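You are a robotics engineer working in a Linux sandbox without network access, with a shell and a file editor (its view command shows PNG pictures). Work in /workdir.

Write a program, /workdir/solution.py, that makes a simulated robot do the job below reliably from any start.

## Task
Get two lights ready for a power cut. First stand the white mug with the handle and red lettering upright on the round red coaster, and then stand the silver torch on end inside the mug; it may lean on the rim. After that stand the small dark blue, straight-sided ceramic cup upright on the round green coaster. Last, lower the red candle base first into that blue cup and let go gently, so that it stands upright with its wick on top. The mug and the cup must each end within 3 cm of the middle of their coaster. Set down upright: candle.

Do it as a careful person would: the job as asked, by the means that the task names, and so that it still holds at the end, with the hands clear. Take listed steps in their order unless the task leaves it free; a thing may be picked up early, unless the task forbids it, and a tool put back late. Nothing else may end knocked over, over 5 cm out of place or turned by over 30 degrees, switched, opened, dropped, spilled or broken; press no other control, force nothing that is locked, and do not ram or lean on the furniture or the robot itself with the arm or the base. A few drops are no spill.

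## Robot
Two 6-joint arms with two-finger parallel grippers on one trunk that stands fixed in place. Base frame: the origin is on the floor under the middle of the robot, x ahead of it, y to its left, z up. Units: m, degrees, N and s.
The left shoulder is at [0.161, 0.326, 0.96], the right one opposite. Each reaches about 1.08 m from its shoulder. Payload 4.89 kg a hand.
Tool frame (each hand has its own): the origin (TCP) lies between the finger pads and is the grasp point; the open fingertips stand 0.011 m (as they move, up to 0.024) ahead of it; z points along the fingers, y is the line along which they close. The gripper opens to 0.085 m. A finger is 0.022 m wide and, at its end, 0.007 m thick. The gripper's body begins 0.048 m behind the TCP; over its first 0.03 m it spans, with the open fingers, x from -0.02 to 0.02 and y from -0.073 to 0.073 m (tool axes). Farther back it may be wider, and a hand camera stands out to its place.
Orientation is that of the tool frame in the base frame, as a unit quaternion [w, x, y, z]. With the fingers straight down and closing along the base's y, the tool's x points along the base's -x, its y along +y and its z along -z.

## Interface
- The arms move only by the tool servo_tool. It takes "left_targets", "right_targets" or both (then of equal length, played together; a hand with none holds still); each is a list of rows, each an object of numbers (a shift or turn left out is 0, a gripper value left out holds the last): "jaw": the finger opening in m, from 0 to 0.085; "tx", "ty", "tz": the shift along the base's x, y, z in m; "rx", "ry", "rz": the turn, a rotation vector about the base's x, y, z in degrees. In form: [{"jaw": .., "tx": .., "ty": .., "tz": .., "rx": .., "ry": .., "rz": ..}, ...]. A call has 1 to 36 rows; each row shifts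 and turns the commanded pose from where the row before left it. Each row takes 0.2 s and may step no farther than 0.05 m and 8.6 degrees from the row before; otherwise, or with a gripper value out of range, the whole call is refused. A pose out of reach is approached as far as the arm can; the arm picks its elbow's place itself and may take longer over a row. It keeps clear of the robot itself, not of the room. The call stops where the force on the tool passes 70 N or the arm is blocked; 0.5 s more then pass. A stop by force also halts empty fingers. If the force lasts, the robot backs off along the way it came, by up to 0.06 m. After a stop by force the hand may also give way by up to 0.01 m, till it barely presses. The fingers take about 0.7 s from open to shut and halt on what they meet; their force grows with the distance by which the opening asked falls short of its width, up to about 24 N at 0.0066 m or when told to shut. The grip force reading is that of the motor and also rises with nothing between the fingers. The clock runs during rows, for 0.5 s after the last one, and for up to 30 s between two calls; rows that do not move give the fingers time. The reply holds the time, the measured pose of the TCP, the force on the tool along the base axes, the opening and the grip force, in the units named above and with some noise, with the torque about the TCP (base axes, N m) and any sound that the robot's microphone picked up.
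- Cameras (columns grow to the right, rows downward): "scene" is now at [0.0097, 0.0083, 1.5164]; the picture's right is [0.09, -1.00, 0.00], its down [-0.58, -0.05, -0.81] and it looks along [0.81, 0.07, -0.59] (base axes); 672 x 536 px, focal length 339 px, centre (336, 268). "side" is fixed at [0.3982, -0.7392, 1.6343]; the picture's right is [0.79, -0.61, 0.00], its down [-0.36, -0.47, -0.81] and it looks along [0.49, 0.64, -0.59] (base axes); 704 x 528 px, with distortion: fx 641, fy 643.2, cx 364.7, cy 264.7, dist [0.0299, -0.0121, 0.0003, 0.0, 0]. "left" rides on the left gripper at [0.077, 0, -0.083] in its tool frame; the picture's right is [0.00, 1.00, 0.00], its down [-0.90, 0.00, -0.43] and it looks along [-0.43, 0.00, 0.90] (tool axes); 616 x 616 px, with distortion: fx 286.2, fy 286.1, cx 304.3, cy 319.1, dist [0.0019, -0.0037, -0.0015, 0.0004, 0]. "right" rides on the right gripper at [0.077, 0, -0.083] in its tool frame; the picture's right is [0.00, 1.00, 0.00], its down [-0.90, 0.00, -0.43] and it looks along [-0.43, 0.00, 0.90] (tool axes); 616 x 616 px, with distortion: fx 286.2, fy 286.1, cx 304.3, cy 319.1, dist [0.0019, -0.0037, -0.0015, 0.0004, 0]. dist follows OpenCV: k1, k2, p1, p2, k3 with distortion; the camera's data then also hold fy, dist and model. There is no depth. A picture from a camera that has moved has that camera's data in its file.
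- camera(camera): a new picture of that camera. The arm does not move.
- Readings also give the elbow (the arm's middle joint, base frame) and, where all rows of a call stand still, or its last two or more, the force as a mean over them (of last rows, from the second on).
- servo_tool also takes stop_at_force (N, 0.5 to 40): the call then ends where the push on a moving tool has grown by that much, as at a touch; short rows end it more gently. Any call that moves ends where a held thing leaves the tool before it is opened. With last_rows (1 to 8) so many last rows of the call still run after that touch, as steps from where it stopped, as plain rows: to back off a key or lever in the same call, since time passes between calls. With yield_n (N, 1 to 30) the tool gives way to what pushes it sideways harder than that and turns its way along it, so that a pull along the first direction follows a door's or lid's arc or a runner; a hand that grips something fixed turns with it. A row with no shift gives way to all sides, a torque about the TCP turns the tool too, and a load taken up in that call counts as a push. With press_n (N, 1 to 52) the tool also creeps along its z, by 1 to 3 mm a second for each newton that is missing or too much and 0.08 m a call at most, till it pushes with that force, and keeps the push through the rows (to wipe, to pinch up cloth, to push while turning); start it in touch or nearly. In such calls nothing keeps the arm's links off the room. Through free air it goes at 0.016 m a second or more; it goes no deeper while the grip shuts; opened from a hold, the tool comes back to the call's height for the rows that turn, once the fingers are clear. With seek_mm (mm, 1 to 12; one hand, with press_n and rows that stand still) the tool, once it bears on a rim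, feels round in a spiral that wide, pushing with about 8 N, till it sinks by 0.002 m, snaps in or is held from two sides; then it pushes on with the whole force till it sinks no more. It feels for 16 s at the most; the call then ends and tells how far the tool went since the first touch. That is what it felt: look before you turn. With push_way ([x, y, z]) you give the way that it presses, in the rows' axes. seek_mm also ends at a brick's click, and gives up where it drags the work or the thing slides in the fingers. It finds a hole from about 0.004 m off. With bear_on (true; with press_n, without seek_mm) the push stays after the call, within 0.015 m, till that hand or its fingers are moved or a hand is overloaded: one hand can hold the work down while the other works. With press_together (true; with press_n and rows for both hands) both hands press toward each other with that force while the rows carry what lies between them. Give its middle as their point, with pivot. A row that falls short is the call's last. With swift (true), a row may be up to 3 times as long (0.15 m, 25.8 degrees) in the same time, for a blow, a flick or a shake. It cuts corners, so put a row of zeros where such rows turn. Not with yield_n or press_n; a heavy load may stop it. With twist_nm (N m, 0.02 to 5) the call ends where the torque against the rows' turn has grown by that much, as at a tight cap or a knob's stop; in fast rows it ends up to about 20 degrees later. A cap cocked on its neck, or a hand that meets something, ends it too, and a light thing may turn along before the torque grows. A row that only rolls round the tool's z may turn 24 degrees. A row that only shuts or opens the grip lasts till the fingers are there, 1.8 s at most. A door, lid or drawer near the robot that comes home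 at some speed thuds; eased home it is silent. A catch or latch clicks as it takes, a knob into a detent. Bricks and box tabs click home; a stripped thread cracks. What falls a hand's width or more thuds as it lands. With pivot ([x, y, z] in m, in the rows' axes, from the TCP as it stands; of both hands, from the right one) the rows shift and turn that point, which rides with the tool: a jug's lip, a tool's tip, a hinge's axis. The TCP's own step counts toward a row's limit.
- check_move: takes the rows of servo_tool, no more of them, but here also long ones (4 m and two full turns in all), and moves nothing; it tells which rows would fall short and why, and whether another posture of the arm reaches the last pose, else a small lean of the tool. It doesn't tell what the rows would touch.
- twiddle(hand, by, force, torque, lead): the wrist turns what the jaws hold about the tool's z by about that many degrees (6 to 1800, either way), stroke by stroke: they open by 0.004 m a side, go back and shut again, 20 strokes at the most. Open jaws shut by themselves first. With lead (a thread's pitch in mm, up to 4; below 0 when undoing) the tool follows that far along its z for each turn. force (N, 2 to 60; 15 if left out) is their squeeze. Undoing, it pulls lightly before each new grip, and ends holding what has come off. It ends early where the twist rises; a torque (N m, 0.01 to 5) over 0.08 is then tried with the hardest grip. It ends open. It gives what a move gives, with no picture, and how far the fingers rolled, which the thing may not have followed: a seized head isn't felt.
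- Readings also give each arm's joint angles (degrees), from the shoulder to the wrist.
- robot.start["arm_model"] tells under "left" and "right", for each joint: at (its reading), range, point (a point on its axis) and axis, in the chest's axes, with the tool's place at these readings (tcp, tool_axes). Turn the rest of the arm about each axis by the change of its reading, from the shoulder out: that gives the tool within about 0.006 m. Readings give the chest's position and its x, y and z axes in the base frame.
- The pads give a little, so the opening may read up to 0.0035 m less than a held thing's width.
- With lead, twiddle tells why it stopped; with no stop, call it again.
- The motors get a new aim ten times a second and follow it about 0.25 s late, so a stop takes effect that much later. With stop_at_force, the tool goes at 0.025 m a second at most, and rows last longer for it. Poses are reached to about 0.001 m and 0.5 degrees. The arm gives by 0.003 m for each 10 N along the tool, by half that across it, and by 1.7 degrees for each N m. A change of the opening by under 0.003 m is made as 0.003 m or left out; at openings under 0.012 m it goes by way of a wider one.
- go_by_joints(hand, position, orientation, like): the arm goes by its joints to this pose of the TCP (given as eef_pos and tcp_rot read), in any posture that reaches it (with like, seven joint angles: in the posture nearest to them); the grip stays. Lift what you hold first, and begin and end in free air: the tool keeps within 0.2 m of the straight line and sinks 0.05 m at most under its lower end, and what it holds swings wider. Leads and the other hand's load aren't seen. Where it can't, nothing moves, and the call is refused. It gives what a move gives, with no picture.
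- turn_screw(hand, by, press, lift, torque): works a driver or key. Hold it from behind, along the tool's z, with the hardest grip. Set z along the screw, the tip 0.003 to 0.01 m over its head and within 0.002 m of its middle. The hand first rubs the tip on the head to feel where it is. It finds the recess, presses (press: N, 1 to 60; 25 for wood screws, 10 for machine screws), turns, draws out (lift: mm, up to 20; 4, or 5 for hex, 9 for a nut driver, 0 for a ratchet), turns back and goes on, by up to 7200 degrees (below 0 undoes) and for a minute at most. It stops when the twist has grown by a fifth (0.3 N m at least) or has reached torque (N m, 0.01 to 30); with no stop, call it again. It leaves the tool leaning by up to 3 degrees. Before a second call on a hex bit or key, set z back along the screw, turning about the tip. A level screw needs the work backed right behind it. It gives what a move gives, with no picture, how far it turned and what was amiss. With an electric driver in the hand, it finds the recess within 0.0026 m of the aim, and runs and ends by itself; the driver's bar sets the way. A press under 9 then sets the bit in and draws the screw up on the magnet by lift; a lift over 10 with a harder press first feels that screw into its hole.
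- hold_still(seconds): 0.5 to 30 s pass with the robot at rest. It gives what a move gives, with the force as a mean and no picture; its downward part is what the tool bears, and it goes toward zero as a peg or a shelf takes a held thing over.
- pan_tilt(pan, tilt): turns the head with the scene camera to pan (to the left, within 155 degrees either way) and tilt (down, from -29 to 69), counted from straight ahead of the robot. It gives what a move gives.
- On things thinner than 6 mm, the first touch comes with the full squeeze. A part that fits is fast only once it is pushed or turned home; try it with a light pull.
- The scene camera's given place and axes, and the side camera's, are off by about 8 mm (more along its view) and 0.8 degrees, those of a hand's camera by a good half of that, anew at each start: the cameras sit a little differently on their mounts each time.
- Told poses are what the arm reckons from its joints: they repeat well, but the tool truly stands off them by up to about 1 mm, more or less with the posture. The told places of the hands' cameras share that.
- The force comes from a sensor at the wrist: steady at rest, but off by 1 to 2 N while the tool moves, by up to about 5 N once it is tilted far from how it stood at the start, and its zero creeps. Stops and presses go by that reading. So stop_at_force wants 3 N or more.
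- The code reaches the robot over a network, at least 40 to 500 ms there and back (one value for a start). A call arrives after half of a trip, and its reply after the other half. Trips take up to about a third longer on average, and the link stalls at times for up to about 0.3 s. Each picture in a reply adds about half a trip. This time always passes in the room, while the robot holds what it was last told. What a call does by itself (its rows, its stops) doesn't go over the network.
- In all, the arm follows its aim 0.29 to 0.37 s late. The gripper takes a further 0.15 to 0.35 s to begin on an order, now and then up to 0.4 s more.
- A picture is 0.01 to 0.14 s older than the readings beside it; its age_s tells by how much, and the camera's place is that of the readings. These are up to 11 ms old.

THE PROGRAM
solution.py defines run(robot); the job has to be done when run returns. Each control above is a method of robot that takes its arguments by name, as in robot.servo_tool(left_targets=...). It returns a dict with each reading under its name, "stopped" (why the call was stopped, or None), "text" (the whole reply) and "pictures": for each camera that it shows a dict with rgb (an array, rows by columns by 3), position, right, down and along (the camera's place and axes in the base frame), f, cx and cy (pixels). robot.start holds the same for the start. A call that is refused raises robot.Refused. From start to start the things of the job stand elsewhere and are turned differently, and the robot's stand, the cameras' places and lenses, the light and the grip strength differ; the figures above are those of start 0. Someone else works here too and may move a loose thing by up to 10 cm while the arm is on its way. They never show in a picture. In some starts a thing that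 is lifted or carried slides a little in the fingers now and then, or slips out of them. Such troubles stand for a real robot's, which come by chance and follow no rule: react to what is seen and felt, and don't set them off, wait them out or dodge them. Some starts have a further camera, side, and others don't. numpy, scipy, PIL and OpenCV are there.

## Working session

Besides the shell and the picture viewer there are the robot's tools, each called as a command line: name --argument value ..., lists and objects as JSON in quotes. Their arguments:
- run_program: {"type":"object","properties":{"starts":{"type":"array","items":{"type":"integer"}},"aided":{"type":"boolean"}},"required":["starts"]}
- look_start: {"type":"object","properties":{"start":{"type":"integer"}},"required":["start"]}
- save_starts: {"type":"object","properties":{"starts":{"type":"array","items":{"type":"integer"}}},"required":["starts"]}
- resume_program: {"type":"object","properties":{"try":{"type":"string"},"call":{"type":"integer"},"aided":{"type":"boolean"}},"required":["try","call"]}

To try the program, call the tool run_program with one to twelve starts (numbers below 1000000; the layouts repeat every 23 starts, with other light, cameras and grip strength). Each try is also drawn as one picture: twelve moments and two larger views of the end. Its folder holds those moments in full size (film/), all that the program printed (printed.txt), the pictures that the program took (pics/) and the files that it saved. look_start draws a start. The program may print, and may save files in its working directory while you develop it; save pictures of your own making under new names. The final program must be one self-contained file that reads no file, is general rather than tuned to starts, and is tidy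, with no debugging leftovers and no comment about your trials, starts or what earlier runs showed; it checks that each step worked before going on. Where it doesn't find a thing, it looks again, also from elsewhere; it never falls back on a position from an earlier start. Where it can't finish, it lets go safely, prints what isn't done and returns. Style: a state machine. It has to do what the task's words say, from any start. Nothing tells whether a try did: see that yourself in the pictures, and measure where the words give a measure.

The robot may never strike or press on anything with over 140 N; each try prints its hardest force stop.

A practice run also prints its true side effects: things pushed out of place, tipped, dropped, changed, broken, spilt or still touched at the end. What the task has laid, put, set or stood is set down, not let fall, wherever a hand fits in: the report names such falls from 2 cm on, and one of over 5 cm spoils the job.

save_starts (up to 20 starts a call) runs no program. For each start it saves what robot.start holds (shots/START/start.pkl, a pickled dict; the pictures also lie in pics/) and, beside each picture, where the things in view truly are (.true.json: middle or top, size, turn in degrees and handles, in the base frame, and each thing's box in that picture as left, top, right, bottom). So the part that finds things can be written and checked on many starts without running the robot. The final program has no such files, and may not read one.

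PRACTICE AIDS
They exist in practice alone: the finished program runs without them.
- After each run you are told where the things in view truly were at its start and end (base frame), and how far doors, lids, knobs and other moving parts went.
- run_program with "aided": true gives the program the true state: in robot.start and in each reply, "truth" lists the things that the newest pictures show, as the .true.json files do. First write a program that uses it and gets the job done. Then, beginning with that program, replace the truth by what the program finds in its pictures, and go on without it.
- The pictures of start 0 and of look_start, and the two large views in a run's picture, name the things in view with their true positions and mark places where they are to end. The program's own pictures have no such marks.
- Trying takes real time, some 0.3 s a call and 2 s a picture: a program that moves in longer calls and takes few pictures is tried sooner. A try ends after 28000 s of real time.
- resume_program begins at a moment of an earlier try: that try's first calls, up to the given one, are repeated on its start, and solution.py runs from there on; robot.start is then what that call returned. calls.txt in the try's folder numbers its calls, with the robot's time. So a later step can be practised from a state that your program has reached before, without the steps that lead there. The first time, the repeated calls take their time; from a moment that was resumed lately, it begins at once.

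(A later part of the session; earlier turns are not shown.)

```bash
cd /workdir && cat parts/p4c*
```

```text
# ---------------------------------------------------------------- seeing the things

FACE = Shape("coloured face of a coaster", "", (0.006, 0.0061), (0.04, 0.04))
# The shares of its own colour inside an outline at which a shape counts as absent and as present.
FILLED = {MUG: (0.2, 0.65), TORCH: (-0.1, 0.5), CUP: (-1, 0.3), CANDLE: (0.2, 0.85),
          RED_COASTER: (-0.2, 0.5), GREEN_COASTER: (-0.2, 0.5)}
# Freedoms for a fit, as rows of shift and turn: of a thing at rest, and of one in the fingers (in the tool frame).
STANDS = np.eye(6)[:2] * 0.005
LIES = np.eye(6)[[0, 1, 5]] * [[0.005], [0.005], [0.06]]
LEANS = np.eye(6)[[0, 1, 3, 4]] * [[0.003], [0.003], [0.04], [0.04]]
SNUG = np.diag([0.0012, 0.003, 0.0012, 0.006, 0.006, 0.006])
SLID = np.diag([0.004, 0.003, 0.004, 0.006, 0.004, 0.006])
SWUNG = np.diag([0.004, 0.002, 0.004, 0.02, 0.06, 0.02])
FAINT, FAIR, CLEAR, PLAIN = 0.42, 0.58, 0.68, 0.8  # how clearly an outline shows
SIGHT = 0.62  # how far a hand's camera is trusted
MOVE = 0.14  # how far round its place a thing is sought that may have been moved
# Marks across the torch, in mm from its tail, and how strong they are: cap, knurling, switch, neck, grooves, bezel.
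TORCH_MARKS = ((-1, 3, 1.2), (3, 19, 0.6), (19, 21, 1.8), (21, 77, 1.1), (79, 83, 1.4), (97, 100, 1.4), (121, 125, 1),
               (125, 131, 0.4), (131, 149, 2.1), (149, 161, 0.7), (161, 165, 1.9))


def outline(shape, eyes, count):
    """The silhouette of a shape seen from each eye (both in its own frame), as lines that have it on their left."""
    heights = np.linspace(shape.heights[0], shape.height, count + 1)
    radii, share, above = shape.radius_at(heights), np.linspace(0, 1, count + 3)[1:-1], eyes[:, 2:] - heights
    limb = np.arccos(np.clip((radii + np.gradient(radii, heights) * above) / norm(eyes[:, None, :2]), -1, 1))
    foot_from = 2 * np.pi * (above[:, :1] < 0) - limb[:, :1]
    top_to = 2 * np.pi * (above[:, -1:] > 0) - limb[:, -1:]
    angle = np.hstack([limb, limb[:, -1:] + share * (top_to - limb[:, -1:]),
                       -limb[:, ::-1], foot_from + share * (limb[:, :1] - foot_from)])
    height = np.r_[heights, 0 * share + heights[-1], heights[::-1], 0 * share + heights[0]]
    points = level(angle + heading(eyes)[:, None]) * shape.radius_at(height)[:, None] + UP * height[:, None]
    return np.stack([points, np.roll(points, -1, 1)], 2)


def hides_itself(shape, eyes, points):
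    """Whether the sight line to each point passes through one of the shape's own cross sections."""
    hidden, sight = False, eyes[:, None] - points
    for height, radius in zip(shape.heights, shape.radii):
        share = (height - points[..., 2:]) / (sight[..., 2:] + 1e-9)
        hidden |= (share[..., 0] > 1e-4) & (norm((points + share * sight)[..., :2]) < radius - 0.002)
    return hidden


def staves(thing):
    """Blocks that make up a thing's body: the wall of a hollow one, or all of a solid one."""
    shape = thing.shape
    height, angle = grid(np.arange(5), np.arange(16))
    higher, onward, inner = CUBE.T > 0
    height, angle = (height[:, None] + higher) * shape.height / 5, (angle[:, None] + onward) * np.pi / 8
    radius = shape.radius_at(height) - inner * (shape.wall or shape.radius_at(height))
    return list(apply(thing.pose, level(angle) * radius[..., None] + UP * height[..., None]))


def blocks_of(thing):
    if thing.shape in COASTERS:
        return []
    return staves(thing) + list(apply(thing.pose, HANDLE[:, None] + 0.007 * CUBE)) * (thing.shape is MUG)


def judge(view, shape, poses, reach, count=10, inside_too=True):
    """For each pose, how clearly the shape shows where it is in sight, and what share of its edges is."""
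    eyes = ((origin(view.pose) - origin(poses))[:, None] @ poses[:, :3, :3])[:, 0]
    form = FACE if shape in COASTERS else shape
    lines = outline(form, eyes, count)
    inner, outer, length, seen = view.flanks(place_lines(poses, lines), reach)
    length = length * ~hides_itself(form, eyes, lines.mean(2)) + 1e-9
    clear = 1.5 * view.edge(inner, outer)
    if shape not in (MUG, TORCH):
        step = view.at(view.tints[shape.colour], inner) - view.at(view.tints[shape.colour], outer)
        clear = np.maximum(1.15 * view.has(shape.colour, inner) * step / (np.abs(step) + 0.5),
                           0.6 * clear * (1 - view.has(shape.colour, outer)))
    if shape.wall or shape is CANDLE:
        rim = level(np.linspace(0, 2 * np.pi, 2 * count + 5)) * (shape.radius - shape.wall) + UP * shape.height
        rim = place_lines(poses, np.stack([rim[:-1], rim[1:]], 1))
        inner, outer, rim_length, rim_seen = view.flanks(rim, min(reach, 0.002))
        from_above = np.clip(4 * (eyes[:, 2:] - shape.height) / norm(eyes)[:, None] - 0.5, 0, 1)
        clear, length = np.c_[clear, 1.5 * view.edge(inner, outer)], np.c_[length, rim_length * from_above]
        seen = np.c_[seen, rim_seen]
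    weight = seen * length / length.sum(-1, keepdims=True)
    clear = (weight * clear).sum(-1) / (weight.sum(-1) + 1e-6)
    return clear * (filling(view, shape, poses, lines[:, :, 0]) if inside_too else 1), weight.sum(-1)


def filling(view, shape, poses, rim):
    """How well what lies inside an outline suits the shape, from 0 to 1. A coaster has a white middle."""
    core = UP * np.clip(rim[..., 2:], shape.height / 4, shape.height * 3 / 4)
    spread = np.resize((0.1, 0.7, 0.4), rim.shape[1]) * (0.15 if shape in COASTERS else 0.5 if shape is TORCH else 1)
    pixels, depth = view.project(apply(poses, core + spread[:, None] * (rim - core)))
    has, seen = view.has(shape.colour.replace("red", "plain red"), pixels), view.shows(pixels, depth)
    share = (((1 - has if shape in COASTERS else has) * seen).sum(-1) + 0.5) / (seen.sum(-1) + 1)
    return np.interp(share, FILLED[shape], (0, 1))


def evidence(clear, in_sight):
    return (clear - UNSEEN) * in_sight


@dataclass
class Sighting:
    thing: Thing
    clear: float
    in_sight: float
    distance: float

    @property
    def evidence(self):
        return evidence(self.clear, self.in_sight)

    @property
    def doubt(self):
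        """About how far the place may be off."""
        return (0.001 + 0.025 * self.distance ** 2) / max(self.in_sight, 0.1) ** 2


def fit(view, thing, freedoms, frame=None):
    """Move a thing onto the picture, within freedoms given in a frame (else in base axes, about where it rests)."""
    frame = make_pose(thing.middle if thing.lies else thing.low_end, X, UP) if frame is None else frame
    local = np.linalg.inv(frame) @ thing.pose

    def score(changes, reach):
        return evidence(*judge(view, thing.shape, frame @ changes @ local, reach, inside_too=False))

    pose = frame @ refine(score, freedoms, np.geomspace(0.006, 0.0012, 8), 40 * len(freedoms)) @ local
    return Sighting(Thing(thing.shape, pose), *np.ravel(judge(view, thing.shape, pose[None], 0.002)),
                    norm(thing.middle - origin(view.pose)))


def seek(view, shape, poses, freedoms, frame=None):
    """Sightings from the few most promising of many poses."""
    core = np.linspace(0.2, 0.8, 4)[:, None] * (UP * shape.height + (shape in COASTERS) * 0.045 * X)
    pixels, depth = view.project(apply(poses, core))
    seen = view.shows(pixels, depth)
    poses = poses[((view.has(shape.colour, pixels) - 0.3) * seen).sum(-1) * (depth.min(-1) > shape.radius + 0.02) > 0]
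    scores = [evidence(*judge(view, shape, poses[i:i + 4000], 0.007, 4)) for i in range(0, len(poses), 4000)]
    poses, found = poses[np.argsort(-np.concatenate([[], *scores]))[:300]], []
    while len(poses) and len(found) < 3:
        best = poses[evidence(*judge(view, shape, poses, 0.006)).argmax()]
        found.append(fit(view, Thing(shape, best), freedoms, frame))
        poses = poses[norm(origin(poses) - origin(best)) + 0.05 * norm(poses[:, :3, 2] - best[:3, 2]) > 0.025]
    return found


def standing(shape, places, axis=UP):
    """Poses of a shape with its lower end at these places."""
    return make_pose(places - axis * shape.height * (axis[..., 2:] < 0), unit(np.cross(Y, axis)), axis)


def lying(shape, places, headings):
    """Poses of a shape on its side with its middle over these places."""
    low, high = shape.radius_at(shape.height * np.array([0.1, 0.76]))
    axis = unit(level(headings) + UP * (high - low) / (0.66 * shape.height))
    middle = places + UP * (low + 0.6 * (high - low))
    return make_pose(middle - axis * shape.height / 2, level(headings + np.pi / 2), axis)


def slips(spacing, swings):
    """Changes, in the tool frame, by which a thing can slide and swing between the pads."""
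    slides = np.arange(-0.04, 0.041, spacing)
    return twisted(np.stack(grid(slides, slides, swings), -1) @ np.eye(6)[[0, 2, 4]])


def marking(view, poses, reach):
    """How well the marks across the near side of a torch that runs up the picture match each pose, at most 1."""
    millimetres = np.arange(-4, 169, 2.0)
    wanted = sum(strength * ((low < millimetres) & (millimetres < high)) for low, high, strength in TORCH_MARKS)
    heights, facing = 0.001 * millimetres[:, None, None], heading(apply(np.linalg.inv(poses), origin(view.pose)[None]))
    points = level(facing + np.linspace(-0.7, 0.7, 5))[:, None] * TORCH.radius_at(heights) + UP * heights
    pixels, depth = view.project(apply(poses[:, None], points))
    found, seen = np.log(view.at(view.ribbing, pixels).mean(-1)), view.shows(pixels[:, :, 2], depth[:, :, 2])
    profiles = gaussian_filter1d(np.broadcast_arrays(found, wanted), reach / 0.003)
    profiles = seen * (profiles - (dot(profiles, seen) / (seen.sum(-1) + 1e-6))[..., None])
    return dot(*unit(profiles)) * seen.mean(-1) ** 0.2


def fit_marks(view, torch, tool):
    """A torch that is held side-on to the camera, moved onto the picture. Its shiny sides alone would not do."""
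    held = np.linalg.inv(tool) @ torch.pose

    def score(changes, reach):
        poses = tool @ changes @ held
        doubt = 0.5 * norm(origin(changes)) + np.minimum(0.5 * norm(turn_between(np.eye(4), changes)), 0.06)
        return marking(view, poses, reach) + 0.6 * judge(view, TORCH, poses, reach, inside_too=False)[0] - doubt

    def settled(trials):
        trial, reaches = trials[marking(view, tool @ trials @ held, 0.004).argmax()], np.geomspace(0.003, 0.0015, 6)
        return refine(lambda changes, reach: score(changes @ trial, reach), SWUNG / 2, reaches, 96) @ trial

    fits = np.array([settled(np.eye(4)[None])] + [settled(slips(0.004, swing * DEG)) for swing in range(-42, 43, 6)])
    scores = score(fits, 0.0015)
    return Thing(TORCH, tool @ fits[scores.argmax()] @ held) if scores.max() > 0.9 else torch


def turn_to_handle(view, mug, before):
    """The mug, turned about its axis so that its handle lies where the picture, or else its earlier pose, has it."""
    turns = np.arange(-180, 180, 4) * DEG
    poses = spun(mug.pose, turns + (0 if before is None else heading(before.pose[:3, 0] @ mug.pose[:3, :3])))
    bar = place_lines(poses, pieces(np.stack([HANDLE[:-1], HANDLE[1:]], 1), 3))
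    aside = 0.0065 * unit(np.cross(bar[:, :, 1:] - bar[:, :, :1], bar - origin(view.pose)))
    view = view.behind(staves(mug))
    left, right, _, seen = view.flanks(np.concatenate([bar + aside, bar - aside], 1), 0.0025)
    white = np.tile(view.has(MUG.colour, view.project(bar.mean(2))[0]), 2)
    scores = np.where(seen, 1.5 * view.edge(left, right) * white, UNSEEN).mean(-1)
    if before is not None:
        scores -= 0.2 * np.minimum(np.abs(turns), 1)
    return Thing(MUG, poses[scores.argmax()])


def turn_to_wick(view, candle):
    """The candle, turned end for end if the thin dark line of a wick shows more plainly at its other end."""
    ends = [candle.pose, candle.pose @ make_pose(UP * CANDLE.height, X, -UP)]
    offsets = np.stack(grid(*[np.linspace(-0.003, 0.003, 13)] * 2, (-0.002, 0, 0.002)), -1)
    wicks = pieces([(UP * (CANDLE.height + 0.002), UP * (CANDLE.height + 0.009))], 5) + offsets[:, None, None]
    scores = []
    for pose in ends:
        left, right, _, seen = view.behind(staves(candle)).flanks(apply(pose, wicks), 0.0022)
        sides, middle = np.minimum(*(view.at(view.tone[..., 0], side) for side in (left, right))), (left + right) / 2
        scores.append((seen * (sides - view.at(view.tone[..., 0], middle))).mean(-1).max())
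    return Thing(CANDLE, ends[int(scores[1] > scores[0] + 0.15)])


class Eyes:
    """What the robot knows of the kitchen and the things, kept up to date from its pictures.

    A thing is unsure while it waits for a picture to confirm it, and lost once a wide look has missed it as well.
    """

    def __init__(self, rig):
        self.rig, self.kitchen = rig, None
        self.things, self.lost, self.released, self.unsure = {}, {}, {}, set()
        self.doubts, self.mounts, self.room_views = {}, {}, []

    def view(self, picture, arm=None):
        """A picture made ready; one of an open hand also serves to learn how its camera sits."""
        if arm and (arm not in self.mounts or self.rig.jaw(arm) > OPEN - 0.001 and len(self.room_views) < 8):
            mount = camera_correction(View(picture), self.rig.pose(arm))
            self.mounts[arm] = max(mount, self.mounts.get(arm, mount), key=lambda mount: mount[0])
        return View(picture, self.mounts[arm][1] if arm else np.eye(4), robot_blocks(self.rig))

    def picture(self, camera):
        return self.rig.robot.camera(camera=camera)["pictures"][camera]

    def find_kitchen(self):
        """Look for the furniture with all cameras; the head turns on until it is found."""
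        self.room_views = [self.view(self.picture(arm.name), arm) for arm in self.rig.arms]
        for pan in (None, 0, 40, -40, 75, -75):
            if pan is not None:
                self.rig.robot.pan_tilt(pan=pan, tilt=40)
            self.room_views.append(self.view(self.picture("scene")))
            score, frame = locate_kitchen(self.room_views)
            if score > 0.65:
                self.kitchen = Kitchen(frame)
                return True
        return False

    def look(self, arm, watched=None, held=None, wide=False):
        """Take a picture with a hand. A watched thing is sought if it is not in its place; a wide look watches all."""
        view = self.view(self.picture(arm.name), arm)
        if wide and len(self.room_views) < 8:
            self.room_views.append(view)
            frames = self.kitchen.frame @ twisted(np.outer((0, -0.02, 0.02), np.eye(6)[1]))
            self.kitchen = Kitchen(settle_kitchen(self.room_views, frames, 0.009))
        for shape in sorted(SHAPES, key=lambda shape: shape is not held):
            others = [block for other in self.things.values() if other.shape is not shape for block in blocks_of(other)]
            open_view = view.behind(others)
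            if shape is held:
                self.follow_held(open_view, self.things[shape], self.rig.pose(arm))
            elif shape in self.things:
                self.follow(open_view, self.things[shape], wide or shape is watched, wide)
            if wide and shape not in self.things:
                self.find(open_view, shape, origin(view.pose), SIGHT)

    def lose(self, shape):
        self.lost[shape] = self.things.pop(shape)
        self.unsure.discard(shape)

    def release(self, thing, dropped):
        """A thing that leaves the hand has to be seen again; one that was dropped could be anywhere."""
        self.things[thing.shape] = self.released[thing.shape] = self.at_rest(thing)[0]
        self.doubts[thing.shape] = 0.006
        self.unsure.add(thing.shape)
        if dropped:
            self.lose(thing.shape)

    def note(self, view, thing, turn=True):
        if turn and thing.shape is MUG:
            thing = turn_to_handle(view, thing, self.things.get(MUG))
        if thing.shape is CANDLE and thing.lies:
            thing = turn_to_wick(view, thing)
        self.things[thing.shape] = thing

    def follow_held(self, view, thing, tool):
        """A held thing is taken to sit as it did, unless the picture plainly shows it slid or swung between the pads.

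        It swings readily only if it is pinched by its wall or has met something. A torch seen end-on shows no swing.
        """
        if thing.shape is TORCH and norm(np.cross(origin(view.pose) - thing.foot, thing.axis)) > 0.06:
            return self.note(view, fit_marks(view, thing, tool))
        loose = thing.shape.wall or thing.shape is CANDLE and CANDLE in self.unsure
        best = fit(view, thing, SNUG * np.repeat((1, 3 if loose else 1), 3), tool)
        if best.in_sight < 0.5:
            return
        ways = [(SLID, 0, 0.1), (SWUNG, np.arange(-48, 49, 6) * DEG, 0.08 if loose else 0.25)]
        for freedoms, swings, margin in ways[:1 if thing.shape is TORCH else 2]:
            poses = tool @ slips(0.008, swings) @ np.linalg.inv(tool) @ best.thing.pose
            others = seek(view, thing.shape, poses, freedoms, tool) + [fit(view, best.thing, freedoms, tool)]
            other = max(others, key=lambda sighting: sighting.evidence)
            if other.clear > FAIR and other.evidence > best.evidence + margin:
                best = other
        if best.clear > FAINT:
            self.note(view, best.thing, turn=False)

    def follow(self, view, thing, watched, wide):
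        """Correct the pose of a thing that should be in sight, or grow unsure of it if it is not there."""
        (thing, freedoms), shape = self.at_rest(thing), thing.shape
        in_sight = judge(view, shape, thing.pose[None], 0.004)[1][0]
        covered = shape in COASTERS and any(norm(other.low_end - thing.foot) < 0.022 and other.shape is not shape
                                            for other in {**self.lost, **self.things}.values())
        if covered and watched:
            self.find(view, shape, thing.middle, MOVE, PLAIN)
        if covered or in_sight < 0.25 or norm(thing.middle - origin(view.pose)) > SIGHT:
            return
        best, was_unsure = fit(view, thing, freedoms), shape in self.unsure
        if freedoms is LEANS and was_unsure:
            best = max([best] + seek(view, shape, self.in_mug(np.sign(thing.axis[2])), LEANS), key=lambda s: s.evidence)
        least = max(best.clear + 0.1, PLAIN if freedoms is LEANS else CLEAR)
        radius = SIGHT if wide and was_unsure else MOVE
        if watched and best.clear < PLAIN and self.find(view, shape, thing.middle, radius, least):
            return
        if best.clear > (FAINT if freedoms is LEANS else FAIR):
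            old, new = self.doubts[shape] + 0.001, best.doubt
            moved = best.clear > CLEAR and norm(best.thing.middle - thing.middle) > 3 * np.hypot(old, new)
            share = 1 if moved else old ** 2 / (old ** 2 + new ** 2)
            self.note(view, Thing(shape, between(thing.pose, best.thing.pose, share)), watched and share > 0.3)
            self.doubts[shape] = new if moved else min(self.doubts[shape], new)
            self.unsure -= {shape} if best.in_sight > 0.35 else set()
        elif best.clear < FAINT + 0.1 * (wide and was_unsure) and in_sight > 0.55:
            self.unsure.add(shape)
            if wide and was_unsure:
                self.lose(shape)

    def find(self, view, shape, around, radius, least=CLEAR):
        """Look for a shape all round a place. Only a thing that has been in the hand may have fallen anyhow."""
        spots, last = self.kitchen.spots(0.011), self.released.get(shape)
        spots = spots[norm(spots - around) < radius]
        anyhow = last and shape not in self.things
        lies = shape is TORCH or shape in self.things and self.things[shape].lies
        sightings = []
        if anyhow or not lies:
            for axis in (UP, -UP)[:1 + (shape is TORCH)]:
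                sightings += seek(view, shape, standing(shape, self.borne(shape, spots), axis), STANDS)
        if anyhow or lies:
            index, headings = grid(np.arange(len(spots)), HEADINGS)
            sightings += seek(view, shape, lying(shape, spots[index], headings), LIES)
        for sighting in sightings:
            sighting.clear *= 1 if sighting.thing.lies == lies else 0.88
        if anyhow and shape is TORCH and MUG in self.things and norm(self.things[MUG].foot - last.low_end) < 0.15:
            sightings += seek(view, shape, self.in_mug((1, -1)), LEANS)
        sightings = [sighting for sighting in sightings if sighting.clear > least and sighting.in_sight > 0.45]
        if sightings:
            best = max(sightings, key=lambda sighting: sighting.evidence)
            self.note(view, best.thing)
            self.doubts[shape] = best.doubt
            (self.unsure.discard if best.clear > PLAIN and best.in_sight > 0.6 else self.unsure.add)(shape)
        return bool(sightings)

    def borne(self, shape, places):
        """The places, set to the height of what would bear the shape there."""
        heights = self.kitchen.top_at(places)
        for other in self.things.values():
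            room = other.shape.radius - other.shape.wall if other.shape.wall else 1 * (other.shape in COASTERS)
            if shape not in COASTERS and shape.radius < room and not other.lies:
                over = norm((places - other.foot)[..., :2]) < other.shape.radius
                heights = np.where(over, np.maximum(heights, seat(other)[2]), heights)
        return places * (1, 1, 0) + UP * heights[..., None]

    def at_rest(self, thing):
        """A thing put exactly as it can rest, and the freedoms that it has there."""
        shape = thing.shape
        if thing.lies:
            pose, freedoms = lying(shape, self.borne(shape, thing.middle), heading(thing.axis)), LIES
        elif shape is TORCH and MUG in self.things and norm(thing.low_end - self.things[MUG].foot) < MUG.radius:
            off = (thing.low_end - self.things[MUG].foot) * (1, 1, 0)
            place = seat(self.things[MUG]) + unit(off) * min(norm(off), 0.02)
            pose, freedoms = standing(shape, place, thing.axis), LEANS
        else:
            pose, freedoms = standing(shape, self.borne(shape, thing.low_end), UP * np.sign(thing.axis[2])), STANDS
        return Thing(shape, spun(pose, heading(thing.pose[:3, 0] @ pose[:3, :3]))), freedoms

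    def in_mug(self, ends):
        """Poses in which the torch can stand or lean in the mug, head up (1) or down (-1)."""
        low, high = np.arange(-0.016, 0.017, 0.016), np.arange(-0.02, 0.021, 0.005)
        low_x, low_y, high_x, high_y, end = grid(low, low, high, high, ends)
        axes = unit(np.c_[high_x - low_x, high_y - low_y, 0 * end + MUG.height - MUG.floor]) * end[:, None]
        return standing(TORCH, seat(self.things[MUG]) + np.c_[low_x, low_y, 0 * end], axes)
```

```bash
cd /workdir
cp -r parts parts_ctx6a; grep -n "truth\|open(\|pickle" solution.py | head
```

```text
(no output)
```

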